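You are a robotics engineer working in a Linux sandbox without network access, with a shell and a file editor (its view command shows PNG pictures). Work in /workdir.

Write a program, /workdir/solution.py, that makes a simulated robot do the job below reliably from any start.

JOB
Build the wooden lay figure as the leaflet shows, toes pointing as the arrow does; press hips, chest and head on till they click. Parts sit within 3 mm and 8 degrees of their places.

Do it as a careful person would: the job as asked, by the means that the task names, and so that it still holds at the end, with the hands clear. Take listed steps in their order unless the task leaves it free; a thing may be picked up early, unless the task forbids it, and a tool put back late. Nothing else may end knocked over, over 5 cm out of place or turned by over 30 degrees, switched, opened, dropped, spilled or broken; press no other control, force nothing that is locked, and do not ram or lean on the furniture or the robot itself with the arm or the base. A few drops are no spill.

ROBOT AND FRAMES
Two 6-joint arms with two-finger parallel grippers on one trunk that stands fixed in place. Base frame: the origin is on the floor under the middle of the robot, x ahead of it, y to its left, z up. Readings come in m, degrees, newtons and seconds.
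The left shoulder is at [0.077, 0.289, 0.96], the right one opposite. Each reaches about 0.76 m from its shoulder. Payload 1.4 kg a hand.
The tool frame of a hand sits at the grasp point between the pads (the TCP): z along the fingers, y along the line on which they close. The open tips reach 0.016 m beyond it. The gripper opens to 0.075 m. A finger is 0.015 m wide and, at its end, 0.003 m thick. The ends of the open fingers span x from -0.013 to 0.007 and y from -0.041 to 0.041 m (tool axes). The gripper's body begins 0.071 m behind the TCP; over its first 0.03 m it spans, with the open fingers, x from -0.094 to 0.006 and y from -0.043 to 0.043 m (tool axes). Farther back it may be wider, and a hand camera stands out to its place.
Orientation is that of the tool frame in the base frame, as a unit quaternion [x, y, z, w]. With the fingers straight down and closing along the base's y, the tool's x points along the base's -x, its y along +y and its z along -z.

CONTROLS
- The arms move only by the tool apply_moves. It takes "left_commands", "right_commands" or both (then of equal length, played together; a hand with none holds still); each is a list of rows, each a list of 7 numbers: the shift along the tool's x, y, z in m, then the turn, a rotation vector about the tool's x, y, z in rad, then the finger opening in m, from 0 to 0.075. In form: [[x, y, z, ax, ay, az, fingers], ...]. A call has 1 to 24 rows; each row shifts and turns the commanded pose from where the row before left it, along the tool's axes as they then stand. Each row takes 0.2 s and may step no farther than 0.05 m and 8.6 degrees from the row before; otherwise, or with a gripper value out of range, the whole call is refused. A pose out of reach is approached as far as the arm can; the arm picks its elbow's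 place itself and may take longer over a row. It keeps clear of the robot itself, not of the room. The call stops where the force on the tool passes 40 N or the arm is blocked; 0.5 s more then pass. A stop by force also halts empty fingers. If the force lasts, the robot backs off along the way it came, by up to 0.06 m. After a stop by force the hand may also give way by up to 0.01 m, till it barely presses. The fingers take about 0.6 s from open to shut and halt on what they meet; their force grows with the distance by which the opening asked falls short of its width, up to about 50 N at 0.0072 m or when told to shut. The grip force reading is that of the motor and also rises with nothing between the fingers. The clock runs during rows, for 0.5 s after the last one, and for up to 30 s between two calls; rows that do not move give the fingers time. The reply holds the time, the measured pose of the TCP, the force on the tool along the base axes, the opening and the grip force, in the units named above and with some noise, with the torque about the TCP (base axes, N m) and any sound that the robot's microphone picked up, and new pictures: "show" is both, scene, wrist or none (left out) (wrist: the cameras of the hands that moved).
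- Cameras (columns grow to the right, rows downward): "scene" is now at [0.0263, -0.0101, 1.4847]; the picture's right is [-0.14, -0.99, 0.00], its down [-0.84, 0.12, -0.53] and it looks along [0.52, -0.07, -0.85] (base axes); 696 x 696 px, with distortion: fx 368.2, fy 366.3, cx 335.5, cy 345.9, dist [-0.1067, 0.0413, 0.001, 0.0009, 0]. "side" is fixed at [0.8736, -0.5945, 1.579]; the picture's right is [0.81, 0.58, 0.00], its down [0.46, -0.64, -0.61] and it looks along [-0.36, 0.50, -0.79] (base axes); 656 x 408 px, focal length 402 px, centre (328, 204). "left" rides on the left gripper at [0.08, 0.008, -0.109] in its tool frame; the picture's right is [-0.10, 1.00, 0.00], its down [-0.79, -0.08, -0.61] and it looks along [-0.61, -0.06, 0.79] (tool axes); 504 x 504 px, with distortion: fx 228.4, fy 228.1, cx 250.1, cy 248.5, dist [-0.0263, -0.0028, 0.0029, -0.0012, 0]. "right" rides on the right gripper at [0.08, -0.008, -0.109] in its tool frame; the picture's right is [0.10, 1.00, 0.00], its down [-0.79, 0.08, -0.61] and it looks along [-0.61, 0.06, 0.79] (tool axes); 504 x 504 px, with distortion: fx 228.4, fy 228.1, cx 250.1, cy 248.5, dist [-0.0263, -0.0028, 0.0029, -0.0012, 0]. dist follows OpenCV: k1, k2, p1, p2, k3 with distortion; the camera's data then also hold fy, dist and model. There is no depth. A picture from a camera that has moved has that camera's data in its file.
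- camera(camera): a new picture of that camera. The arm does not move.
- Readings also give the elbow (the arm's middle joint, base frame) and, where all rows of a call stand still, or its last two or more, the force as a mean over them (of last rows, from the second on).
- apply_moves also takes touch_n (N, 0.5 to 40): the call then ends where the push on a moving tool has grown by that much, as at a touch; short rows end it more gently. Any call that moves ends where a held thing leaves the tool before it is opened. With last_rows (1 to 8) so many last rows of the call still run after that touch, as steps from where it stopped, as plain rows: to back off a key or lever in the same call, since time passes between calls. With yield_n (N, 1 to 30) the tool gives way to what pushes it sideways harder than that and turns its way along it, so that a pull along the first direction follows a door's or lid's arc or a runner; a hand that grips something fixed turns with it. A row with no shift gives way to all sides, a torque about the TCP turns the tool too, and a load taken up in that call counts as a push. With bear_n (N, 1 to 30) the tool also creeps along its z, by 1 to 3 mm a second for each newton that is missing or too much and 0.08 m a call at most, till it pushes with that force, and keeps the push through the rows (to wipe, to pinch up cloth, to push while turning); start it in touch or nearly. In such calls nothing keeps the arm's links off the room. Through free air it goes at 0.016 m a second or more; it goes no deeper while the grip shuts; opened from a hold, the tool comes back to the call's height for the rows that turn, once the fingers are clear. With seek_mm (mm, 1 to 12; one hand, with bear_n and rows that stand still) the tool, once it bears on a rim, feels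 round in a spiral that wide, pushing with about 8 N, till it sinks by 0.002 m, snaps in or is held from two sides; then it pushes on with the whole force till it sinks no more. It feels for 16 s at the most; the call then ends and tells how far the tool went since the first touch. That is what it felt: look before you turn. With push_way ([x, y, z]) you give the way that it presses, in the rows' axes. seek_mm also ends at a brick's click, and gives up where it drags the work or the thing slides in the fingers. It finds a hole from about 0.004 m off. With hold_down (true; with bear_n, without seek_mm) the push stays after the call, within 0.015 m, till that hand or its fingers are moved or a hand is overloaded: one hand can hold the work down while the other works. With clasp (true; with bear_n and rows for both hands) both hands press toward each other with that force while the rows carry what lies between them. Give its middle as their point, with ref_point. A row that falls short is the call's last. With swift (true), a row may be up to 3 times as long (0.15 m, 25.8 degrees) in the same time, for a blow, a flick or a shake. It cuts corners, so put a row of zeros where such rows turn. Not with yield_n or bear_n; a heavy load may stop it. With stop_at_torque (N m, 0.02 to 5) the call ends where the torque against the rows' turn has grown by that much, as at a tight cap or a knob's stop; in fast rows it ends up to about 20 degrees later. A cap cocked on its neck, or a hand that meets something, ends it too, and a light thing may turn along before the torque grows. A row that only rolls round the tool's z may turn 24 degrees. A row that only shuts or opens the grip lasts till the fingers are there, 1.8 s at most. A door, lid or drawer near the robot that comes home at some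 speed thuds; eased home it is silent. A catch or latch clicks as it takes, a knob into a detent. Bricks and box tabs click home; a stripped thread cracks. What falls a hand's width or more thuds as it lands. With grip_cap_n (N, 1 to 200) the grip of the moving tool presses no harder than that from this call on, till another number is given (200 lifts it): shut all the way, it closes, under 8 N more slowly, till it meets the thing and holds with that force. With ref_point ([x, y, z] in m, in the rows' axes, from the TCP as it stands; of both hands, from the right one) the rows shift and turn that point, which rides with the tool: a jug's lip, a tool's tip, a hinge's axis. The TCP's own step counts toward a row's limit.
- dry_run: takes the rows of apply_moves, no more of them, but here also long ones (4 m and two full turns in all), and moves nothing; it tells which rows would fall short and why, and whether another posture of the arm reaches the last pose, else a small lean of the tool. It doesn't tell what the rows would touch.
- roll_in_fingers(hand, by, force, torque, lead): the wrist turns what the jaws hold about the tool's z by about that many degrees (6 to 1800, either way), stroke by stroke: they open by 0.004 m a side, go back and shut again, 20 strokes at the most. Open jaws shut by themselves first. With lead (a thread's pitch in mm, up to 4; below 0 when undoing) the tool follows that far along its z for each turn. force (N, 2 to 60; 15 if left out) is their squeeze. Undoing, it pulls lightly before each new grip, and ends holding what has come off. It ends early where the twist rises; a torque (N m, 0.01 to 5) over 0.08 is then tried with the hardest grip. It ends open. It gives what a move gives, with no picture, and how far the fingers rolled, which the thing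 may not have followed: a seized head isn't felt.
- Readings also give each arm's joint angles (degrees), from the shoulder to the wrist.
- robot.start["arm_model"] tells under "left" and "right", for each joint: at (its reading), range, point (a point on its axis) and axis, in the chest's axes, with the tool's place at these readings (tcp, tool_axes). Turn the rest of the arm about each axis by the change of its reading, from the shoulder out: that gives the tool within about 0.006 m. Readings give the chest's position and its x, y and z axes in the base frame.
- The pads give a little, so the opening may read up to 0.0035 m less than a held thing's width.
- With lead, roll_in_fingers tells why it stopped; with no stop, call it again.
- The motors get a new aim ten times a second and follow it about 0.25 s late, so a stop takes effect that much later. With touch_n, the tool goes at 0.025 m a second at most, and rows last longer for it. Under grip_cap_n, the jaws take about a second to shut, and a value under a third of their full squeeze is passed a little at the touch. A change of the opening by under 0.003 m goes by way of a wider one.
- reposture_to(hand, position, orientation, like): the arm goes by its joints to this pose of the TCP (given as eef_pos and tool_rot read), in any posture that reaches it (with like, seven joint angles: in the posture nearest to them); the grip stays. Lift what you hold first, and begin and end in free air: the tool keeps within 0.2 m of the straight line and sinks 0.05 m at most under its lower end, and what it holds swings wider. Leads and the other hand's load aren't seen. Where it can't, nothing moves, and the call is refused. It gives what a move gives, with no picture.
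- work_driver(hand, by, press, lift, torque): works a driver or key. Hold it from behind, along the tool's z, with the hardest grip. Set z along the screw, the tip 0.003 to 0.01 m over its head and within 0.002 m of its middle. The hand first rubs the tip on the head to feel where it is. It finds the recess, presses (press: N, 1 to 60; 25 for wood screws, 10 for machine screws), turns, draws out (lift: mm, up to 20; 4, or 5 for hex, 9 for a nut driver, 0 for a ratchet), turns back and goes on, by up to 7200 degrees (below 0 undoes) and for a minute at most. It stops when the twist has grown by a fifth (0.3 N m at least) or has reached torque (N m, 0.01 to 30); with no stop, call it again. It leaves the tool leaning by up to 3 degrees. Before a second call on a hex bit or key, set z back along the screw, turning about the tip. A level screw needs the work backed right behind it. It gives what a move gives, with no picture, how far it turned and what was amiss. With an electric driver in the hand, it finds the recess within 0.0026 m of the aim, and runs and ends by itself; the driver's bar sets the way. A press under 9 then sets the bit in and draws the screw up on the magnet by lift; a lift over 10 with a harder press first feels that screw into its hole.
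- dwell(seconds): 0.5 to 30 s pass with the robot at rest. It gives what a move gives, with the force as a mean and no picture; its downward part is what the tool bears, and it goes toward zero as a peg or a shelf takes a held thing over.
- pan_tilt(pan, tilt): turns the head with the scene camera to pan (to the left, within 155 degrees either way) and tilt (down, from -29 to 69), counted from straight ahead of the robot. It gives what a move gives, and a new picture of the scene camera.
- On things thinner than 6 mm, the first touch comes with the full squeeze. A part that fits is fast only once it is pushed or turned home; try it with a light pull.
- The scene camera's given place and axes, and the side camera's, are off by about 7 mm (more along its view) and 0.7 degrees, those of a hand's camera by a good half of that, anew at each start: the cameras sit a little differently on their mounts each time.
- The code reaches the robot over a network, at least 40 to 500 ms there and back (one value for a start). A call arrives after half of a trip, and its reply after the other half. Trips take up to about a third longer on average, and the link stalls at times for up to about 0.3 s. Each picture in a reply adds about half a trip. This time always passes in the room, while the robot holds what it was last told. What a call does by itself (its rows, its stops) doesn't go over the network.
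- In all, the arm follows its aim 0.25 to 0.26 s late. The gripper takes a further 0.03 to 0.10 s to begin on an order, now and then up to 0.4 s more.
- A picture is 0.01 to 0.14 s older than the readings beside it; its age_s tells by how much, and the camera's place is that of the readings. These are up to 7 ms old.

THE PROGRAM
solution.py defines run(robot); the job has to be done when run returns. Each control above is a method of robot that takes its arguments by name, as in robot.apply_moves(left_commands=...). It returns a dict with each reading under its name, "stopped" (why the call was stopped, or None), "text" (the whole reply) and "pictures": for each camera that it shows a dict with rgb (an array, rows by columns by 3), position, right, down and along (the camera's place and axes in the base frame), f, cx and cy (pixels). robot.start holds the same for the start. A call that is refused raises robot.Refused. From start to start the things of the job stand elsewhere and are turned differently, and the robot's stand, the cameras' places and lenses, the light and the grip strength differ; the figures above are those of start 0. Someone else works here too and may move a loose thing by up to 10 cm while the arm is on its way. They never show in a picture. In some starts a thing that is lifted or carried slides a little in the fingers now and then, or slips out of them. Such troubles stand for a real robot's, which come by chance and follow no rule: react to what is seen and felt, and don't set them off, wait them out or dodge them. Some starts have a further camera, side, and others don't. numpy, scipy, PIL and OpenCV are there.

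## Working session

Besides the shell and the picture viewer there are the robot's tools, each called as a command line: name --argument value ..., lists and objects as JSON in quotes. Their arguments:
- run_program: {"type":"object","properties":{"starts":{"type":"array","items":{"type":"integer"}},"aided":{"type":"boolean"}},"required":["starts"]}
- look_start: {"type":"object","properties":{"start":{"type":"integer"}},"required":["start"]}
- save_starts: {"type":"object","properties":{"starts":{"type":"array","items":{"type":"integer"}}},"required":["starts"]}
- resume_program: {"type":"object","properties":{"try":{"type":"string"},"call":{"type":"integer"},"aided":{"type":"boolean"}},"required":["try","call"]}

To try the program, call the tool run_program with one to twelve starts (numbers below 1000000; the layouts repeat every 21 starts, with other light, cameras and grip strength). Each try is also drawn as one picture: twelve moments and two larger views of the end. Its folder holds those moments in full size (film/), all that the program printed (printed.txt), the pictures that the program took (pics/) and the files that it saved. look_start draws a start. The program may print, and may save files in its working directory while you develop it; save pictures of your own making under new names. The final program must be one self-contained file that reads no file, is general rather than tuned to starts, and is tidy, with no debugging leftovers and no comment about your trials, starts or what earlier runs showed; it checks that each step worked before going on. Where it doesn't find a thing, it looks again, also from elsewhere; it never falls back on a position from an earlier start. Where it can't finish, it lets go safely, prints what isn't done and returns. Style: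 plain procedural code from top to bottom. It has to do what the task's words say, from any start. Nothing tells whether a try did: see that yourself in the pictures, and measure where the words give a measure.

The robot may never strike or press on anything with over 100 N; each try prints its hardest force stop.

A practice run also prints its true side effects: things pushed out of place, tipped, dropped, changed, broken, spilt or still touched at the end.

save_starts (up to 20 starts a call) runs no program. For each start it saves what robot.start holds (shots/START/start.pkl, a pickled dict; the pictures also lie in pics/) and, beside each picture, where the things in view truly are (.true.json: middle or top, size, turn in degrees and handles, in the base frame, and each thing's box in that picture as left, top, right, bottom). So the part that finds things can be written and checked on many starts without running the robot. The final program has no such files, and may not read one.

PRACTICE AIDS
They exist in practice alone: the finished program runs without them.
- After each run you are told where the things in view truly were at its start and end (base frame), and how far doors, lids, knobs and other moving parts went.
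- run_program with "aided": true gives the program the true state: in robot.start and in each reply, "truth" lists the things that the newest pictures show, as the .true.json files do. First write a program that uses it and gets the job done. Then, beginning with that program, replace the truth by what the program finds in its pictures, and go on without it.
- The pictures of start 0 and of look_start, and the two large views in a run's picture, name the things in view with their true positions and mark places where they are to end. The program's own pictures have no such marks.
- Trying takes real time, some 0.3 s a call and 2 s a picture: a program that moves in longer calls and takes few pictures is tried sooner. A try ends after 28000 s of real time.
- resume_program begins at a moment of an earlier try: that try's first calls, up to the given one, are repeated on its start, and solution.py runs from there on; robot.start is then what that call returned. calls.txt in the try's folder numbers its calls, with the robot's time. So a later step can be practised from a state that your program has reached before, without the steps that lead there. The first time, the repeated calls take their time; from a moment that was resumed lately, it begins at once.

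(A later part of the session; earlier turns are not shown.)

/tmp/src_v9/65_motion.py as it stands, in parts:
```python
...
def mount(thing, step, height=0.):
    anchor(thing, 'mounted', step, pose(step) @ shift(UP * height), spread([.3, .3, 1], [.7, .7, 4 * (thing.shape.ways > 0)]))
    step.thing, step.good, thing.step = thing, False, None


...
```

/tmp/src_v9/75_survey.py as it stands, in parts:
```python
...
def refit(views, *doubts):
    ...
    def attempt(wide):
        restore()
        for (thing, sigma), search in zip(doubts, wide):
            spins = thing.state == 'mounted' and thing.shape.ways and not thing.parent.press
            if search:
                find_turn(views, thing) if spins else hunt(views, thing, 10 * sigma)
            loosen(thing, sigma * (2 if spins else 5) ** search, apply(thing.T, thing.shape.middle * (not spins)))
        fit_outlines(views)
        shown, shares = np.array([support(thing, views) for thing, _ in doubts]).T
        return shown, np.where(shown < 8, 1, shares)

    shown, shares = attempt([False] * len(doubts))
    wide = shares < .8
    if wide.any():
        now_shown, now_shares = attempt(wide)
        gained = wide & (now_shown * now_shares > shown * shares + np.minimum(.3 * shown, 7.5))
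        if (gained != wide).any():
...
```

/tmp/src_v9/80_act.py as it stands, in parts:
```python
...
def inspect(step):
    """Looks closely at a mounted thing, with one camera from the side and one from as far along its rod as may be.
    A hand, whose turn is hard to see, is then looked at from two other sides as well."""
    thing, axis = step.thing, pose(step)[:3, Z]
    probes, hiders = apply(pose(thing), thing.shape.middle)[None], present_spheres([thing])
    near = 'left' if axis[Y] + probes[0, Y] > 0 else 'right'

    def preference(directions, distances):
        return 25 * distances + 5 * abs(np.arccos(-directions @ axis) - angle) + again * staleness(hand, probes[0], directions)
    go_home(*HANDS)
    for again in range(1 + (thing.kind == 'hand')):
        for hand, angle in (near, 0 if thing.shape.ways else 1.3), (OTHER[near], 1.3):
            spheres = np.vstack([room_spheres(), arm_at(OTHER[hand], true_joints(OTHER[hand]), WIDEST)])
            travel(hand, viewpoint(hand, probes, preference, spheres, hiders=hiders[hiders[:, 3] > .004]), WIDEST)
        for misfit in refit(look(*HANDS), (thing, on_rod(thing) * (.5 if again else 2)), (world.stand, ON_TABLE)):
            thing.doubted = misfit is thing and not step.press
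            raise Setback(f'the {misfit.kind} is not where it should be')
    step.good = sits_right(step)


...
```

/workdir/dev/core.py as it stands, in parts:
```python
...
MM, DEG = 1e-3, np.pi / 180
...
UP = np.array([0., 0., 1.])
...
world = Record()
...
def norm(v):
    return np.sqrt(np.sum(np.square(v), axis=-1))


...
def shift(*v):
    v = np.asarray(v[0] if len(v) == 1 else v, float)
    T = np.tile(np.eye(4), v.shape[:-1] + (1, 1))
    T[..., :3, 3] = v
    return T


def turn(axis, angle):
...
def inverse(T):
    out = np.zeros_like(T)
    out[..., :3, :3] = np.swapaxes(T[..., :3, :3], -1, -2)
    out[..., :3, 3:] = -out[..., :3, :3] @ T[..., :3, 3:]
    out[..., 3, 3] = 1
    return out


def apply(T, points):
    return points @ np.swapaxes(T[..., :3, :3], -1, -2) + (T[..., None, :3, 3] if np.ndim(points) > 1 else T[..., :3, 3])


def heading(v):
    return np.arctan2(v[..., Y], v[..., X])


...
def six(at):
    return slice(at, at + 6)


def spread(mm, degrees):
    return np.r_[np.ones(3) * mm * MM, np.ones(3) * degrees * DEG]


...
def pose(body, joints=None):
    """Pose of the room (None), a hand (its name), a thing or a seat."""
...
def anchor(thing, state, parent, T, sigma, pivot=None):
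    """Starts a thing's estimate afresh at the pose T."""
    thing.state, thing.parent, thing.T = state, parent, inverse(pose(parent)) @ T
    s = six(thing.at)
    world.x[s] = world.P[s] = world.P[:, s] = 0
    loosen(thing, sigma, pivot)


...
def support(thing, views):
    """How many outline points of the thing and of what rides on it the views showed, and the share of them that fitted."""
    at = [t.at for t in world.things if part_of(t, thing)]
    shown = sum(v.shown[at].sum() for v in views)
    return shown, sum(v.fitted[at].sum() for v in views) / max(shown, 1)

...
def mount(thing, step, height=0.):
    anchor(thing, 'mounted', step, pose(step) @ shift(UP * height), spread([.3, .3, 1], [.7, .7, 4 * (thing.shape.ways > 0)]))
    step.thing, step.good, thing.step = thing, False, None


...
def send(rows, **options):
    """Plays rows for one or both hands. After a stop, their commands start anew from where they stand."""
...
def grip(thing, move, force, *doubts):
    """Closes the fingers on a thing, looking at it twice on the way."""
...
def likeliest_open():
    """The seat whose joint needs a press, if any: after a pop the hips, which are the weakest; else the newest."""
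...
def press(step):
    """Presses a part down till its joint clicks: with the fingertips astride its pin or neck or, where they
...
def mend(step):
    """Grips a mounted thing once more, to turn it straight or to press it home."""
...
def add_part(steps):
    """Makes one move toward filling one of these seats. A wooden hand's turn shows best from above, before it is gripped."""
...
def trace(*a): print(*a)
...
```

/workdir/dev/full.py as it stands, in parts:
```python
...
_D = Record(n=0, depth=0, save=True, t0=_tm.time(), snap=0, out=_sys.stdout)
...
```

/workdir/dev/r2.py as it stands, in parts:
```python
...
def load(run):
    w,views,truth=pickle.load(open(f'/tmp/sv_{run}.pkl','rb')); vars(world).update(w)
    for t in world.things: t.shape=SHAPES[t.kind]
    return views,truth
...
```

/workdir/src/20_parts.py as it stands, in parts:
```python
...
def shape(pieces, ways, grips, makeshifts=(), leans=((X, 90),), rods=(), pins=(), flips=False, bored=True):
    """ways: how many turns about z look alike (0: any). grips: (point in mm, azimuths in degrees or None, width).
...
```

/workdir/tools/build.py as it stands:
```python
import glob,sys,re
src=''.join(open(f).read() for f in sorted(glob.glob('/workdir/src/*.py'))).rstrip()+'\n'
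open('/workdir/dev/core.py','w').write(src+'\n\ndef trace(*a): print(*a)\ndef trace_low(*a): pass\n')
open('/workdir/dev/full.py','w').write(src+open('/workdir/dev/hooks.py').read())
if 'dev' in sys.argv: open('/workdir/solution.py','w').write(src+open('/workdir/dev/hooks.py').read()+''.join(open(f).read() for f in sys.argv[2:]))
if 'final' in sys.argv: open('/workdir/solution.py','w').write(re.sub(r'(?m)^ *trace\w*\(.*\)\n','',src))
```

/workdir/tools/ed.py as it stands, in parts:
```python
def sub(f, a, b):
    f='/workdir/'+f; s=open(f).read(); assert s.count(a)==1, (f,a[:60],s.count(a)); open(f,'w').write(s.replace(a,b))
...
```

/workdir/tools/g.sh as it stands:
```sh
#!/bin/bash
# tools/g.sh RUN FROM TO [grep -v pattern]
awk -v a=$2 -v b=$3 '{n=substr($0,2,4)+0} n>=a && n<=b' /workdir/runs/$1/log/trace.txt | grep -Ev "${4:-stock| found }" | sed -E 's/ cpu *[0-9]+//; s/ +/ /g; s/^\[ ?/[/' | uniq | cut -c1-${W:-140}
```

```bash
cd /workdir && python - <<'E'
import sys; sys.path.insert(0,'tools')
from ed import *
sub('src/75_survey.py', """        shown, shares = np.array([support(thing, views) for thing, _ in doubts]).T
        return shown, np.where(shown < 8, 1, shares)

    shown, shares = attempt([False] * len(doubts))
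    wide = shares < .8
    if wide.any():
        now_shown, now_shares = attempt(wide)
""", """        return np.array([support(thing, views) for thing, _ in doubts]).T

    shown, shares = attempt([False] * len(doubts))
    shares[shown < 8] = 1
    wide = shares < .8
    if wide.any():
        now_shown, now_shares = attempt(wide)
        now_shares[now_shown < 8] = 0
""")
sub('src/65_motion.py', """    anchor(thing, 'mounted', step, pose(step) @ shift(UP * height), spread([.3, .3, 1], [.7, .7, 4 * (thing.shape.ways > 0)]))
""", """    sigma = spread([.6, .6, 1], [3.5, 3.5, 7]) if thing.kind == 'hand' else spread([.3, .3, 1], [.7, .7, 4 * (thing.shape.ways > 0)])
    anchor(thing, 'mounted', step, pose(step) @ shift(UP * height), sigma)
""")
sub('src/80_act.py', "(.5 if again else 2)", "(.25 if again else 2)")
E
cat /tmp/hin.py; cat tools/resume.py | head -60; cat dev/hooks.py | head -120
```

```text
import sys,re; sys.path.insert(0,'/workdir/dev')
from snap import *
import full
full.trace=lambda *a:None; R=full._refit
TR={42:(-1,4),43:(0,1),44:(-3,1),50:(-1,7),52:(0,9),53:(0,1),54:(0,1),55:(0,2),56:(2,9),60:(1,2),61:(0,8)}
cases=[]
for s,(tr,tl) in TR.items():
    run=f'034_start{s}'; L=open(f'/workdir/runs/{run}/log/trace.txt').read().split('\n'); last={}
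    for i,l in enumerate(L):
        if re.search(r'\]\s+inspect hand',l):
            y=float(re.search(r'seat \[[^,]*, ([^,]*),',l)[1]); last[y>0]=(run,int(l[1:5]),[int(m[1:5]) for m in L[i+1:i+4] if ' fit ' in m],tl if y>0 else tr,y>0)
    cases+=last.values()
cases.sort(key=lambda c:c[4])
def go(case,tilt,side,spin=4):
    run,s,calls,truth,left=case; step,=snap(run,s,'inspect'); thing=step.thing; last=s
    anchor(thing,'mounted',step,pose(step),spread([side,side,1],[tilt,tilt,spin]))
    out=[]
    for n in calls:
        for c in range(last+1,n+1): e=note(call(run,c)[2])
        last=n; views=[classify(new_view(c,p)) for c,p in e['pictures'].items()]
        R(views,(thing,on_rod(thing)*(2 if n==calls[0] else .25)),(world.stand,ON_TABLE))
        out.append(((heading(pose(thing)[:2,0])-heading(pose(world.stand)[:2,0]))/DEG+90)%180-90)
    D=difference(inverse(pose(step))@pose(thing),np.eye(4)); s=np.sign(pose(step)[2,0])
    return np.r_[np.array(out)-truth,D[:3]*1e3*[s,s,1],D[3:5]/DEG*s]
if __name__=='__main__':
  for tilt,side,spin in (.7,.3,4),(3,.5,4),(3,.5,8),(5,1,8):
    E=np.array([go(c,tilt,side,spin) for c in cases]); left=np.array([c[4] for c in cases])
    print(tilt,side,'\n right',E[~left,1],'\n left',E[left,1],'\n mean r',E[~left].mean(0),'sd',E[~left].std(0),'\n mean l',E[left].mean(0),'sd',E[left].std(0))
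# python tools/resume.py RUN SNAP [extra.py]: builds a dev solution.py that goes on from a snapshot
import sys,glob,base64,zlib,subprocess,os
f=sorted(glob.glob(f'/workdir/runs/{sys.argv[1]}/log/{sys.argv[2]}*.snap'))[0]; n=int(os.path.basename(f)[:4]); name=os.path.basename(f)[5:-5]
open('/tmp/resume_extra.py','w').write(f'''
import base64 as _b64, zlib as _zl
def set_up(robot):
    w, args = _pk.loads(_zl.decompress(_b64.b64decode({base64.b64encode(zlib.compress(open(f,'rb').read()))!r})))
    vars(world).update(w); world.robot = robot; world.reply = robot.start; _D.n = {n}
    for t in world.things: t.shape = SHAPES[t.kind]
    if 'upgrade' in globals(): upgrade()
    _D.first = ({name!r}, args)
_recover = recover
def recover(thorough):
    first, _D.first = _D.first, None
    if not first or first[0] in ('recover', 'take_stock', 'survey'): return _recover(thorough)
    if first[0] not in ('pick', 'add_part', 'place_stand', 'inspect', 'press'): globals()[first[0]](*first[1])
''')
subprocess.run(['python','/workdir/tools/build.py','dev']+sys.argv[3:]+['/tmp/resume_extra.py']); print('call',n,name)


# ==== development hooks (not part of the final program) ====
import pickle as _pk, time as _tm, os as _os, sys as _sys, traceback as _tb
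cv2.setNumThreads(1)
np.set_printoptions(precision=2, suppress=True, linewidth=220, legacy='1.25')
_D = Record(n=0, depth=0, save=True, t0=_tm.time(), snap=0, out=_sys.stdout)
def trace(*a):
    print(f"[{_D.n:4d} {getattr(world, 'reply', {}).get('time', 0):6.0f}s cpu{_tm.process_time():4.0f}]" + '  ' * _D.depth, *a, flush=True, file=_D.out)
def trace_low(thing, shown, share):
    if share < .6: trace('  stock', thing.kind, shown, round(share, 2))
class _Timeout(BaseException): pass
class _Logged:
    def __init__(s, robot):
        s.robot, s.start, s.Refused = robot, robot.start, robot.Refused; _os.makedirs('log', exist_ok=True); s.keep('start', {}, robot.start)
    def keep(s, name, kw, r):
        if not _D.save: return
        e = {k: v for k, v in r.items() if k != 'pictures'}
        e['pictures'] = {c: dict(p, rgb=cv2.imencode('.png', np.ascontiguousarray(p['rgb'], np.uint8))[1]) for c, p in (r.get('pictures') or {}).items() if c != 'side'}
        _pk.dump((name, kw, e), open(f'log/{_D.n:04d}.pkl', 'wb'))
    def __getattr__(s, name):
        def call(**kw):
            if _tm.time() - _D.t0 > 5000: raise _Timeout()
            r = getattr(s.robot, name)(**kw); _D.n += 1; s.keep(name, kw, r)
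            snd = [l for l in r.get('text', '').split('\n') if 'sound' in l or 'heard' in l]
            if snd or r.get('stopped'): trace('   ', snd, r.get('stopped'))
            return r
        return call
def _snapshot(name, args):
    if _D.save:
        _pk.dump(({k: v for k, v in vars(world).items() if k not in ('robot', 'reply')}, args), open(f'log/{_D.n:04d}_{name}.snap', 'wb'))
def _say(a):
    if hasattr(a, 'kind') and hasattr(a, 'state'): return f'{a.kind}@{np.round(pose(a)[:3, 3], 3).tolist()}' + (f' lean{np.degrees(np.arccos(np.clip(pose(a)[2, 2], -1, 1))):.0f}')
    if hasattr(a, 'hold'): return f"{a.hand} cost {a.cost:.1f} tilt {np.degrees(np.arccos(np.clip(-a.hold[2, 2], -1, 1))):.0f}" + (' REST' if a.rest is not None else '')
    if hasattr(a, 'length'): return f'{a.kind} seat {np.round(pose(a)[:3, 3], 3).tolist()}'
    return a if isinstance(a, str) else ''
def _wrap(name):
    f = globals()[name]
    def g(*a, **k):
        trace(name, *[_say(x) for x in a]) if name != 'add_part' else None; _snapshot(name, a); _D.depth += 1
        try: return f(*a, **k)
        except Setback as e: trace('SETBACK', e); raise
        except ValueError: _tb.print_exc(file=_D.out); raise
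        finally: _D.depth -= 1
    globals()[name] = g
for _n in ('survey', 'place_stand', 'add_part', 'pick', 'put_down', 'thread', 'recover', 'take_stock', 'set_aside', 'mend', 'inspect', 'seat', 'press', 'make_room'):
    if _n in globals(): _wrap(_n)
def _draw(v, k=1.5):
    im = cv2.resize((255 * (v.rgb[..., ::-1] / 255.) ** .7).astype(np.uint8), None, fx=k, fy=k, interpolation=cv2.INTER_CUBIC)
    for f in features(v) + fingertips(v):
        for p in np.round(((f.pixels + .5) * k - .5) * 16).astype(np.int32): cv2.circle(im, (int(p[0]), int(p[1])), 9, (0, 255, 0) if f.material is not None else (255, 0, 255), -1, cv2.LINE_AA, 4)
    return im[::-1, ::-1] if v.camera != 'scene' else im
_refit = refit
def refit(views, *doubts, **k):
    try: return _refit(views, *doubts, **k)
    finally:
        trace('  fit', '+'.join(v.camera[0] for v in views), *[f'{t.kind} {support(t, views)[0]:.0f}/{support(t, views)[1]:.2f}' for t, _ in doubts], *[f'open {world.opening[h] * 1e3:.1f}' for h in HANDS if held(h)])
        for v in views:
            place_camera(v); cv2.imwrite(f'log/{_D.n:04d}_{v.camera}.jpg', _draw(v))
_survey = survey
def survey():
    _survey(); trace(*[_say(t) if t.state != 'lost' else t.kind + ' LOST' for t in world.things])
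    for h in HANDS: trace(h, world.x[six(OFFSETS[h])] / DEG, world.x[six(TOOLS[h])][:3] * 1e3)
_run = run
def run(robot):
    if _D.save: _os.makedirs('log', exist_ok=True); _D.out = open('log/trace.txt', 'w')
    try: _run(_Logged(robot))
    except (Exception, _Timeout) as e: _tb.print_exc(file=_D.out); print('EXC', repr(e)[:150])
    import resource; trace('end; real', round(_tm.time() - _D.t0), 'MB', resource.getrusage(resource.RUSAGE_SELF).ru_maxrss // 1024)
```

```bash
cd /workdir && W=200 tools/g.sh 034_start56 800 1000 | head -90; ls runs/034_start56/log/*.snap | tail -14; python - <<'E'
import json,glob
f=sorted(glob.glob('/workdir/shots/*/pics/*.true.json')+glob.glob('/workdir/shots/*/*.true.json'))[0]
d=json.load(open(f)); print(f); print(json.dumps(d)[:1200])
E
```

```text
[802 1780s] fit l+r hand 16/1.00 stand 12/1.00 hips 285/1.00 chest 285/1.00 head 69/1.00 open 12.2
[803 1782s] aim [0.27 0.24 2.96] [-0. 0. 0.]
[804 1784s] lower [ 7.98 -0.36 -0.68 7.68] [0.5, -0.7, 1.0]
[805 1786s] lower [ 2. -0.35 -0.6 2.23] [0.2, -0.3, -0.3]
[806 1787s] fit l+r hand 17/1.00 stand 11/1.00 hips 295/1.00 chest 295/1.00 head 71/1.00 open 12.2
[806 1787s] mouth [-0.41 -0.79 -8.51]
[806 1787s] seat hand@[0.421, -0.08, 1.054] lean28 hand seat [0.42, -0.078, 1.052] 
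[807 1789s] lower [ 0. 0.56 -0.76 0.05] [0.8, -0.4, -0.5]
[810 1794s] fit l+r hand 37/1.00 stand 21/1.00 hips 319/1.00 chest 315/1.00 head 70/1.00
[810 1794s] seated hand [-0.71 -0.24]
[810 1794s] inspect hand seat [0.42, -0.078, 1.052]
[815 1811s] fit l+r hand 44/1.00 stand 0/0.00
[818 1820s] fit l+r hand 56/0.93 stand 23/1.00
[818 1820s] seated hand [-1.24 2.02]
[818 1820s] pick hand@[0.592, -0.409, 0.739] lean0 right cost 5.1 tilt 22 REST
[821 1835s] fit r hand 32/1.00
[824 1841s] fit r hand 40/1.00
[825 1844s] miss [0.2 0.34 0.5 ]
[829 1850s] fit r hand 20/1.00 open 15.6
[829 1850s] put_down hand@[0.591, -0.412, 0.761] lean1 
[831 1854s] fit r hand 20/0.90 open 15.6
[836 1864s] fit r hand 33/0.91
[840 1871s] fit r hand 35/1.00
[840 1871s] fit r hand 46/0.89
[840 1871s] pick hand@[0.361, -0.218, 0.739] lean0 left cost 1.6 tilt 38
[844 1884s] fit l hand 35/0.89
[847 1890s] fit l hand 43/0.74
[848 1893s] miss [-2.52 -0.32 -0.84]
[849 1895s] miss [0.85 0.46 0.96]
[853 1902s] fit l hand 14/0.93 open 11.9
[853 1902s] thread hand@[0.36, -0.218, 0.76] lean1 hand seat [0.413, 0.068, 1.052]
[856 1912s] fit l+r hand 26/0.77 stand 17/1.00 hips 314/0.97 chest 269/0.97 head 39/0.95 open 11.9
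[860 1920s] fit l+r hand 28/0.71 stand 16/1.00 hips 319/0.98 chest 266/0.98 head 41/0.93 open 12.3
[861 1923s] aim [ 0.07 -0.11 2.89] [-0. 0. 0.]
[862 1925s] lower [ 7.95 -0.67 -0.52 9.4 ] [0.7, 0.1, 0.1]
[863 1927s] lower [ 2. -0.58 -0.09 2.78] [1.1, 0.4, 1.3]
[864 1928s] fit l+r hand 24/0.79 stand 16/1.00 hips 327/0.98 chest 266/0.97 head 41/1.00 open 12.3
[864 1928s] mouth [-0.81 -0.35 -7.04]
[864 1928s] seat hand@[0.413, 0.07, 1.056] lean28 hand seat [0.413, 0.069, 1.052] 
[865 1931s] lower [ 0. -0.71 -0.53 0.5 ] [1.1, 0.2, 1.1]
[868 1936s] fit l+r hand 46/0.89 stand 16/1.00 hips 357/0.96 chest 292/0.96 head 42/0.98
[868 1936s] seated hand [-0.65 -0.24]
[868 1936s] inspect hand seat [0.413, 0.069, 1.052]
[873 1953s] fit l+r hand 55/1.00 stand 0/0.00
[876 1961s] fit l+r hand 60/1.00 stand 0/0.00
[876 1961s] seated hand [-1.17 -1.47]
[876 1961s] inspect foot seat [0.416, -0.022, 0.759]
[882 1985s] fit l+r foot 48/0.88 stand 117/0.95
[882 1985s] seated foot [-0.03 -0.94]
[882 1985s] inspect foot seat [0.414, 0.014, 0.759]
[888 2008s] fit l+r foot 50/0.80 stand 121/0.85
[888 2008s] seated foot [ 0.07 -0.21]
[891 2022s] end; real 2177 MB 269
runs/034_start56/log/0785_pick.snap
runs/034_start56/log/0795_thread.snap
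runs/034_start56/log/0806_seat.snap
runs/034_start56/log/0810_inspect.snap
runs/034_start56/log/0818_add_part.snap
runs/034_start56/log/0818_pick.snap
runs/034_start56/log/0829_put_down.snap
runs/034_start56/log/0836_add_part.snap
runs/034_start56/log/0840_pick.snap
runs/034_start56/log/0853_thread.snap
runs/034_start56/log/0864_seat.snap
runs/034_start56/log/0868_inspect.snap
runs/034_start56/log/0876_inspect.snap
runs/034_start56/log/0882_inspect.snap
/workdir/shots/0/pics/000_left.true.json
{"time_s": 0.0, "things": [{"name": "figure stand", "centre": [0.558, 0.063, 0.82], "size": [0.124, 0.124, 0.163], "yaw": 174.0, "tilt": 0, "foot_top_z": [0.739, 0.902], "box": [208, 263, 271, 370]}, {"name": "waist ball", "centre": [0.474, -0.109, 0.746], "size": [0.027, 0.027, 0.014], "yaw": 147.0, "tilt": 0, "foot_top_z": [0.739, 0.753], "box": [134, 262, 148, 275]}, {"name": "wooden foot", "centre": [0.448, 0.022, 0.745], "size": [0.018, 0.042, 0.013], "yaw": -137.0, "tilt": 0, "foot_top_z": [0.739, 0.752], "box": [197, 236, 215, 257]}, {"name": "wooden shin", "centre": [0.455, 0.082, 0.763], "size": [0.017, 0.017, 0.049], "yaw": 85.0, "tilt": 0, "foot_top_z": [0.739, 0.788], "box": [235, 241, 245, 264]}, {"name": "knee ball", "centre": [0.453, -0.067, 0.746], "size": [0.018, 0.018, 0.014], "yaw": 142.0, "tilt": 0, "foot_top_z": [0.739, 0.753], "box": [153, 252, 163, 262]}, {"name": "wooden thigh", "centre": [0.462, 0.282, 0.766], "size": [0.022, 0.022, 0.054], "yaw": -128.0, "tilt": 0, "foot_top_z": [0.739, 0.793], "box": [350, 228, 373, 253]}, {"name": "wooden upper arm", "centre": [0.402, -0.265, 0.76], "size": [0.016, 0.016, 0.042], "yaw": 102.0, "tilt": 0, "foot_top_z": [0
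```

```bash
cd /workdir && cat > /tmp/x_spin.py <<'E'
def _tell(tag, hand):
    reply = send({hand: [[0.] * 6 + [world.grip[hand]]]}, show='wrist')
    for t in world.things:
        if t.kind == 'hand' and (t.state != 'mounted' or pose(t)[1, 3] > 0):
            c = apply(pose(t), t.shape.middle)
            for u in reply.get('truth') or []:
                if 'hand' in u['name'] and norm(np.array(u['centre']) - c) < .03:
                    est = heading(pose(t)[:2, 0]) / DEG
                    trace('   TRUTH', tag, u['yaw'], u['tilt'], 'est', round(est, 1), 'diff', round((u['yaw'] - est + 90) % 180 - 90, 1), 'open', round(world.opening[hand] * 1e3, 1))
_sf, _gl = set_fingers, glide
def set_fingers(hand, opening, **o):
    _sf(hand, opening, **o); _tell(f'fingers {opening * 1e3:.0f} {o}', hand)
def glide(hand, tool, *a, **o):
    m = _gl(hand, tool, *a, **o); _tell('glide', hand); return m
E
python tools/names.py | tail -5; python tools/resume.py 034_start56 0840 /tmp/x_spin.py
```

```text
unused local put_costs in /plan_step
unused local hand in /look_closely
unused local sway in /figure_doubts
unused local spheres in /press
shadows [('/age_play', 'travel(arg)'), ('/screened', 'enter'), ('/find_edges', 'outside'), ('/find_edges', 'contrast'), ('/turned_alike', 'shape(arg)'), ('/laid_down', 'shape(arg)'), ('/resting_poses', 'shape(arg)'), ('/cover', 'shape(arg)'), ('/rest_doubt', 'shape(arg)'), ('/surface_misfit', 'shape(arg)'), ('/polish', 'shape(arg)'), ('/by_ways', 'back'), ('/leaflet_steps/step', 'seat(arg)'), ('/leaflet_steps/step', 'press(arg)'), ('/alike', 'shape(arg)'), ('/grips_of', 'shape'), ('/pick_costs', 'grip(arg)'), ('/thread_costs', 'seat'), ('/rest_poses', 'shape(arg)'), ('/settled', 'shape(arg)'), ('/new_move', 'grip(arg)'), ('/take_costs', 'grip(arg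)'), ('/best_move', 'grip'), ('/plan_move', 'grip'), ('/plan_shift', 'grip'), ('/plan_step/put_costs', 'grip(arg)'), ('/set_aside', 'shape')]
call 840 pick
```

resume_program --try "034_start56" --call 840 --aided true

```text
start 56: the program ran to its end; ended at 2044 s after 74 calls; force stops 0; side effects: none; picture: runs/035_start56/film.png
truly, at the start (base frame, m): figure stand middle [0.509, -0.048, 0.82], turned 74.0 degrees; waist ball middle [0.574, -0.458, 0.741], turned 144.0 degrees; wooden foot middle [0.458, 0.065, 0.745], turned 124.0 degrees; wooden shin middle [0.525, 0.291, 0.763], turned 143.0 degrees; knee ball middle [0.309, -0.042, 0.746], turned -16.0 degrees; wooden thigh middle [0.595, 0.077, 0.766], turned -63.0 degrees; wooden upper arm middle [0.457, -0.459, 0.751], turned 8.0 degrees; wooden forearm middle [0.317, -0.175, 0.756], turned -63.0 degrees; wooden hand middle [0.594, -0.413, 0.753], turned 102.0 degrees; wooden foot middle [0.329, 0.138, 0.745], turned 46.0 degrees; wooden shin middle [0.357, 0.062, 0.763], turned 75.0 degrees; knee ball middle [0.553, 0.233, 0.746], turned 79.0 degrees; wooden thigh middle [0.556, 0.153, 0.766], turned -168.0 degrees; wooden upper arm middle [0.599, -0.154, 0.76], turned 53.0 degrees; wooden forearm middle [0.518, -0.379, 0.756], turned 104.0 degrees; wooden hand middle [0.54, -0.174, 0.753], turned -81.0 degrees
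truly, at the end (base frame, m): figure stand middle [0.418, -0.007, 0.82], turned 90.0 degrees; waist ball middle [0.418, -0.007, 0.926], turned -97.0 degrees; wooden foot middle [0.427, -0.026, 0.765], turned 90.0 degrees; wooden shin middle [0.418, 0.01, 0.796], turned 116.0 degrees; knee ball middle [0.418, -0.025, 0.828], turned -96.0 degrees; wooden thigh middle [0.418, -0.025, 0.862], turned -81.0 degrees; wooden upper arm middle [0.416, 0.04, 1.002], turned 99.0 degrees; wooden forearm middle [0.415, 0.058, 1.036], turned 1.0 degrees; wooden hand middle [0.415, 0.073, 1.064], turned 99.0 degrees; wooden foot middle [0.427, 0.01, 0.765], turned 90.0 degrees; wooden shin middle [0.418, -0.025, 0.796], turned 55.0 degrees; knee ball middle [0.418, 0.011, 0.828], turned 15.0 degrees; wooden thigh middle [0.418, 0.01, 0.862], turned 157.0 degrees; wooden upper arm middle [0.42, -0.054, 1.002], turned 53.0 degrees; wooden forearm middle [0.421, -0.072, 1.036], turned 101.0 degrees; wooden hand middle [0.421, -0.088, 1.064], turned -88.0 degrees
The figure is built.
```

```bash
cd /workdir && ls runs | tail -3 && cut -c1-170 runs/035_start56/log/trace.txt | head -80
```

```text
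034_start60
034_start61
035_start56
[ 844   1878s cpu   3]     fit r hand 34/1.00
[ 844   1878s cpu   3]     fit r hand 45/0.87
[ 844   1878s cpu   3]   pick hand@[0.361, -0.218, 0.739] lean0 left cost 1.6 tilt 38
[ 848   1892s cpu   4]       fit l hand 34/0.88
[ 850   1896s cpu   4]        TRUTH glide 123.0 0 est 122.3 diff 0.7 open 34.4
[ 852   1899s cpu   5]        TRUTH glide 123.0 0 est 122.3 diff 0.7 open 34.4
[ 853   1900s cpu   5]       fit l hand 42/0.71
[ 855   1903s cpu   5]        TRUTH glide 123.0 0 est 122.5 diff 0.5 open 34.4
[ 855   1903s cpu   5]       miss [-3.39 -0.77 -0.02]
[ 857   1906s cpu   5]        TRUTH glide 123.0 0 est 122.5 diff 0.5 open 34.4
[ 857   1906s cpu   5]       miss [ 1.56 -0.33  0.39]
[ 859   1909s cpu   5]        TRUTH fingers 17 {} 124.0 0 est 122.5 diff 1.5 open 16.2
[ 861   1911s cpu   5]        TRUTH fingers 0 {'grip_cap_n': 10} 125.0 1 est 122.5 diff 2.5 open 12.0
[ 863   1914s cpu   5]        TRUTH glide 125.0 2 est 122.5 diff 2.5 open 12.0
[ 864   1915s cpu   5]       fit l hand 15/1.00 open 12.0
[ 864   1915s cpu   5]   thread hand@[0.362, -0.216, 0.763] lean1 hand seat [0.413, 0.068, 1.052]
[ 868   1927s cpu   6]       fit l+r hand 26/0.96 stand 21/1.00 hips 311/0.97 chest 267/0.97 head 40/0.95 open 12.0
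[ 870   1930s cpu   6]        TRUTH glide 95.0 29 est 92.7 diff 2.3 open 12.0
[ 872   1933s cpu   6]        TRUTH glide 96.0 30 est 92.8 diff 3.2 open 12.0
[ 874   1935s cpu   6]        TRUTH fingers 0 {'grip_cap_n': 2} 96.0 30 est 92.6 diff 3.4 open 12.4
[ 875   1936s cpu   7]       fit l+r hand 28/0.93 stand 21/1.00 hips 318/0.98 chest 270/0.98 head 40/0.97 open 12.4
[ 877   1940s cpu   7]        TRUTH glide 96.0 30 est 92.7 diff 3.3 open 12.5
[ 877   1940s cpu   7]       aim [0.54 0.12 3.37] [ 0. -0.  0.]
[ 879   1942s cpu   7]        TRUTH glide 96.0 30 est 92.5 diff 3.5 open 12.5
[ 879   1942s cpu   7]       lower [10.25  0.49  0.14 10.82] [0.8, -0.1, -0.3]
[ 881   1945s cpu   7]        TRUTH glide 95.0 31 est 92.4 diff 2.6 open 12.5
[ 881   1945s cpu   7]       lower [ 6.12 -0.1  -0.22  6.89] [1.0, -0.2, 0.6]
[ 883   1948s cpu   7]        TRUTH glide 95.0 31 est 92.3 diff 2.7 open 12.5
[ 883   1948s cpu   7]       lower [ 2.    0.09 -0.58  3.41] [0.1, -0.2, -0.5]
[ 884   1949s cpu   7]       fit l+r hand 28/0.93 stand 19/1.00 hips 329/0.97 chest 272/0.97 head 39/1.00 open 12.5
[ 884   1949s cpu   8]     mouth [ 0.09 -0.9  -6.79]
[ 884   1949s cpu   8]     seat hand@[0.414, 0.071, 1.056] lean28 hand seat [0.413, 0.069, 1.052] 
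[ 886   1952s cpu   8]          TRUTH glide 95.0 31 est 92.6 diff 2.4 open 12.5
[ 886   1952s cpu   8]         lower [ 0.   -0.72 -0.25  2.39] [1.6, 0.9, 1.2]
[ 888   1954s cpu   8]          TRUTH fingers 24 {} 99.0 29 est 92.7 diff 6.3 open 24.2
[ 890   1957s cpu   8]          TRUTH glide 99.0 29 est 92.9 diff 6.1 open 24.2
[ 891   1958s cpu   8]         fit l+r hand 45/1.00 stand 19/1.00 hips 348/0.99 chest 289/0.98 head 38/1.00
[ 891   1958s cpu   8]       seated hand [-0.77  0.43]
[ 891   1958s cpu   8] inspect hand seat [0.413, 0.069, 1.052]
[ 896   1976s cpu   9]     fit l+r hand 52/1.00 stand 0/0.00
[ 899   1982s cpu   9]     fit l+r hand 49/0.86 stand 0/0.00
[ 899   1982s cpu   9]   seated hand [-0.79  4.2 ]
[ 899   1982s cpu   9] inspect foot seat [0.415, -0.022, 0.759]
[ 905   2006s cpu  11]     fit l+r foot 37/0.84 stand 116/0.89
[ 905   2006s cpu  11]   seated foot [ 0.34 -0.9 ]
[ 905   2006s cpu  11] inspect foot seat [0.414, 0.014, 0.759]
[ 911   2029s cpu  13]     turn [103.46  89.    74.86  64.57  55.81  51.92  44.62  45.09  42.49  31.97  20.39  11.39   7.1    2.2    8.31  16.71  15.02  25.02  26.15  28.
  20.85  27.38  44.47  62.46  83.93]
[ 911   2029s cpu  14]     fit l+r foot 50/0.76 stand 121/0.87
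[ 911   2029s cpu  14]   seated foot [0.08 0.35]
[ 914   2044s cpu  14] end; real 2674 MB 141
```

```bash
cd /workdir && cat > /tmp/x_spin2.py <<'E'
def _tell(tag, hand, step):
    reply = send({hand: [[0.] * 6 + [world.grip[hand]]]}, show='wrist')
    _truth(tag, step)
def _truth(tag, step):
    c = apply(pose(step), UP * .014)
    for u in world.reply.get('truth') or []:
        if 'hand' in u['name'] and norm(np.array(u['centre']) - c) < .03:
            est = heading(pose(step)[:2, 0]) / DEG
            trace('   TRUTH', tag, u['yaw'], u['tilt'], 'spin', round(((u['yaw'] - est + 90) % 180 - 90) / 1.13, 1))
_rel = release
def release(thing, step):
    hand = thing.parent
    _tell('before release', hand, step); _rel(thing, step)
_ins = inspect
def inspect(step):
    _ins(step); _truth('inspected', step)
_build = build
def build():
    if not hasattr(_D, 'todo'):
        right, left = [s for s in world.steps if s.kind == 'hand']
        if pose(right)[1, 3] > 0: right, left = left, right
        _D.todo = [(left, 0), (right, -9), (right, 0), (left, -9), (left, 0), (right, 9), (right, 0)]
        add_part([s for s in world.steps if not s.thing]); inspect(left)
    while _D.todo:
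        while likeliest_open(): press(likeliest_open())
        step, a = _D.todo.pop(0)
        T = step.T.copy(); thing = step.thing
        trace('MEND TO', a)
        now = pose(thing); step.T = T @ turn(Z, a * DEG); thing.T = inverse(pose(step)) @ now; world.x[six(thing.at)] = 0
        try: mend(step)
        finally: step.T = T
        mount(thing, step)
        inspect(step)
E
python tools/resume.py 034_start56 0840 /tmp/x_spin2.py
```

```text
call 840 pick
```

resume_program --try "034_start56" --call 840 --aided true

```text
start 56: the program ran to its end; ended at 2411 s after 226 calls; force stops 0; side effects: none; picture: runs/036_start56/film.png
truly, at the start (base frame, m): figure stand middle [0.509, -0.048, 0.82], turned 74.0 degrees; waist ball middle [0.574, -0.458, 0.741], turned 144.0 degrees; wooden foot middle [0.458, 0.065, 0.745], turned 124.0 degrees; wooden shin middle [0.525, 0.291, 0.763], turned 143.0 degrees; knee ball middle [0.309, -0.042, 0.746], turned -16.0 degrees; wooden thigh middle [0.595, 0.077, 0.766], turned -63.0 degrees; wooden upper arm middle [0.457, -0.459, 0.751], turned 8.0 degrees; wooden forearm middle [0.317, -0.175, 0.756], turned -63.0 degrees; wooden hand middle [0.594, -0.413, 0.753], turned 102.0 degrees; wooden foot middle [0.329, 0.138, 0.745], turned 46.0 degrees; wooden shin middle [0.357, 0.062, 0.763], turned 75.0 degrees; knee ball middle [0.553, 0.233, 0.746], turned 79.0 degrees; wooden thigh middle [0.556, 0.153, 0.766], turned -168.0 degrees; wooden upper arm middle [0.599, -0.154, 0.76], turned 53.0 degrees; wooden forearm middle [0.518, -0.379, 0.756], turned 104.0 degrees; wooden hand middle [0.54, -0.174, 0.753], turned -81.0 degrees
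truly, at the end (base frame, m): figure stand middle [0.418, -0.007, 0.82], turned 90.0 degrees; waist ball middle [0.418, -0.007, 0.926], turned -97.0 degrees; wooden foot middle [0.427, -0.026, 0.765], turned 90.0 degrees; wooden shin middle [0.418, 0.01, 0.796], turned 116.0 degrees; knee ball middle [0.418, -0.025, 0.828], turned -96.0 degrees; wooden thigh middle [0.418, -0.025, 0.862], turned -81.0 degrees; wooden upper arm middle [0.415, 0.04, 1.002], turned 99.0 degrees; wooden forearm middle [0.414, 0.058, 1.036], turned 1.0 degrees; wooden hand middle [0.414, 0.073, 1.064], turned 93.0 degrees; wooden foot middle [0.427, 0.01, 0.765], turned 90.0 degrees; wooden shin middle [0.418, -0.025, 0.796], turned 55.0 degrees; knee ball middle [0.418, 0.011, 0.828], turned 15.0 degrees; wooden thigh middle [0.418, 0.01, 0.862], turned 157.0 degrees; wooden upper arm middle [0.42, -0.054, 1.002], turned 52.0 degrees; wooden forearm middle [0.421, -0.072, 1.036], turned 99.0 degrees; wooden hand middle [0.58, -0.154, 0.745], turned -78.0 degrees
Setback: the hand jams on its rod
Setback: the mounted hand cannot be gripped
The figure is built.
```

```bash
cd /workdir && grep -v "miss\|fit " runs/036_start56/log/trace.txt | cut -c1-150 | head -90
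```

```text
[ 844   1878s cpu   2]   pick hand@[0.361, -0.218, 0.739] lean0 left cost 1.6 tilt 38
[ 857   1909s cpu   3]   thread hand@[0.361, -0.217, 0.76] lean1 hand seat [0.413, 0.068, 1.052]
[ 865   1930s cpu   5]       aim [-0.77 -0.83  3.67] [ 0. -0.  0.]
[ 866   1931s cpu   5]       aim [-0.08 -0.42  4.76] [ 0. -0.  0.]
[ 867   1933s cpu   5]       lower [11.17  0.77 -0.5  10.31] [2.1, -0.1, 0.2]
[ 868   1935s cpu   5]       lower [ 6.59  0.49 -0.66  8.12] [2.1, 0.2, 1.2]
[ 869   1937s cpu   5]       lower [2.   0.07 0.35 3.76] [0.1, 0.7, 0.6]
[ 870   1938s cpu   5]     mouth [ 0.25 -0.07 -6.12]
[ 870   1938s cpu   5]     seat hand@[0.413, 0.071, 1.056] lean27 hand seat [0.413, 0.068, 1.052] 
[ 871   1940s cpu   5]         lower [ 0.   -0.46  0.6   0.41] [-0.6, 0.7, 0.3]
[ 872   1941s cpu   5]          TRUTH before release 92.0 32 spin -1.0
[ 875   1946s cpu   6]       seated hand [-0.63  0.85]
[ 875   1946s cpu   6] inspect hand seat [0.413, 0.068, 1.052]
[ 883   1969s cpu   7]   seated hand [-0.98 -3.38]
[ 883   1969s cpu   7]    TRUTH inspected 92.0 33 spin -0.5
[ 883   1969s cpu   7] MEND TO 0
[ 883   1969s cpu   7] mend hand seat [0.414, 0.068, 1.052]
[ 894   1995s cpu   8]   seat hand@[0.413, 0.067, 1.052] lean28 hand seat [0.413, 0.068, 1.052] 
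[ 895   1996s cpu   9]        TRUTH before release 96.0 28 spin 2.9
[ 898   2000s cpu   9] inspect hand seat [0.413, 0.069, 1.052]
[ 905   2019s cpu  10]   seated hand [-0.88  2.39]
[ 905   2019s cpu  10]    TRUTH inspected 96.0 28 spin 2.9
[ 905   2019s cpu  10] MEND TO -9
[ 905   2019s cpu  10] mend hand seat [0.42, -0.078, 1.052]
[ 917   2051s cpu  11]   seat hand@[0.421, -0.077, 1.051] lean29 hand seat [0.42, -0.078, 1.052] 
[ 918   2052s cpu  11]        TRUTH before release -98.0 28 spin -0.5
[ 921   2056s cpu  12] inspect hand seat [0.421, -0.078, 1.051]
[ 928   2078s cpu  13]   seated hand [-0.78 -9.37]
[ 928   2078s cpu  13]    TRUTH inspected -98.0 29 spin -9.3
[ 928   2078s cpu  13] MEND TO 0
[ 928   2078s cpu  13] mend hand seat [0.421, -0.079, 1.052]
[ 939   2107s cpu  15]   seat hand@[0.42, -0.079, 1.051] lean28 hand seat [0.42, -0.079, 1.052] 
[ 940   2107s cpu  15]        TRUTH before release -87.0 27 spin 0.2
[ 943   2112s cpu  15]     seated hand [-0.61 -0.25]
[ 943   2112s cpu  15] inspect hand seat [0.42, -0.079, 1.052]
[ 950   2134s cpu  17]   seated hand [-0.82  1.03]
[ 950   2134s cpu  17]    TRUTH inspected -87.0 30 spin 0.4
[ 950   2134s cpu  17] MEND TO -9
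[ 950   2134s cpu  17] mend hand seat [0.414, 0.068, 1.052]
[ 962   2161s cpu  18]       ['heard: pop'] None
[ 962   2165s cpu  18]   seat hand@[0.413, 0.069, 1.051] lean28 hand seat [0.413, 0.069, 1.052] 
[ 963   2166s cpu  18]        TRUTH before release 83.0 28 spin 0.4
[ 966   2171s cpu  18]     seated hand [-0.4   3.77]
[ 966   2171s cpu  18] inspect hand seat [0.407, 0.07, 1.051]
[ 973   2190s cpu  19]   seated hand [-0.48 -7.06]
[ 973   2190s cpu  19]    TRUTH inspected 80.0 31 spin -9.5
[ 973   2190s cpu  19] press hips seat [0.415, -0.005, 0.889]
[ 973   2190s cpu  19]   press with right [  0.07 270.    65.     9.1 ]
[ 981   2210s cpu  21]       ['heard: snap'] None
[ 985   2217s cpu  22] MEND TO 0
[ 985   2217s cpu  22] mend hand seat [0.414, 0.068, 1.052]
[ 997   2249s cpu  23]       ['heard: pop'] None
[ 998   2254s cpu  23]   seat hand@[0.414, 0.067, 1.05] lean28 hand seat [0.412, 0.067, 1.052] 
[ 999   2255s cpu  23]        TRUTH before release 89.0 28 spin -2.8
[1002   2260s cpu  23] inspect hand seat [0.421, 0.068, 1.051]
[1009   2279s cpu  25]   seated hand [-0.49  1.59]
[1009   2279s cpu  25]    TRUTH inspected 94.0 31 spin 0.1
[1009   2279s cpu  25] press hips seat [0.417, -0.005, 0.889]
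[1009   2279s cpu  25]   press with left [  0.07 270.    65.     9.01]
[1018   2299s cpu  26]       ['heard: snap'] None
[1018   2301s cpu  26]   press 0 [-0.87 -0.6  -0.36] [0. 0. 0.] [0.1, -0.7, 1.9]
[1022   2307s cpu  26] MEND TO 9
[1022   2307s cpu  26] mend hand seat [0.419, -0.078, 1.052]
[1033   2336s cpu  27]       ['heard: pop'] None
[1033   2339s cpu  27]   seat hand@[0.418, -0.077, 1.056] lean29 hand seat [0.42, -0.077, 1.052] 
[1034   2341s cpu  27]       lower [ 0.    0.58 -0.71  3.41] [0.1, -0.4, -0.7]
[1035   2342s cpu  27]     SETBACK the hand jams on its rod
[1035   2342s cpu  27]   SETBACK the hand jams on its rod
[1035   2342s cpu  27] CAUGHT the hand jams on its rod
[1035   2342s cpu  27] recover 
[1037   2348s cpu  27]   set_aside hand@[0.427, -0.09, 1.084] lean29
[1037   2348s cpu  28]     put_down hand@[0.427, -0.09, 1.084] lean29 
[1046   2371s cpu  28]   take_stock 
[1047   2372s cpu  28]       stock waist 0.0 0.0
[1047   2372s cpu  28]       stock shin 0.0 0.0
[1047   2372s cpu  28]       stock knee 0.0 0.0
[1047   2372s cpu  28]       stock shin 0.0 0.0
[1047   2372s cpu  28]       stock knee 0.0 0.0
[1049   2374s cpu  29] press hips seat [0.415, -0.005, 0.889]
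[1049   2374s cpu  29]   press with right [  0.07 270.    65.     9.98]
[1057   2390s cpu  30]       ['heard: snap'] None
[1061   2397s cpu  30] MEND TO 0
[1061   2397s cpu  30] mend hand seat [0.418, -0.078, 1.052]
[1061   2397s cpu  30]   SETBACK the mounted hand cannot be gripped
[1061   2397s cpu  30] CAUGHT the mounted hand cannot be gripped
[1061   2397s cpu  30] recover 
[1063   2408s cpu  31]   take_stock 
[1064   2409s cpu  31]       stock waist 0.0 0.0
[1064   2409s cpu  31]       stock shin 0.0 0.0
[1064   2409s cpu  31]       stock knee 0.0 0.0
```

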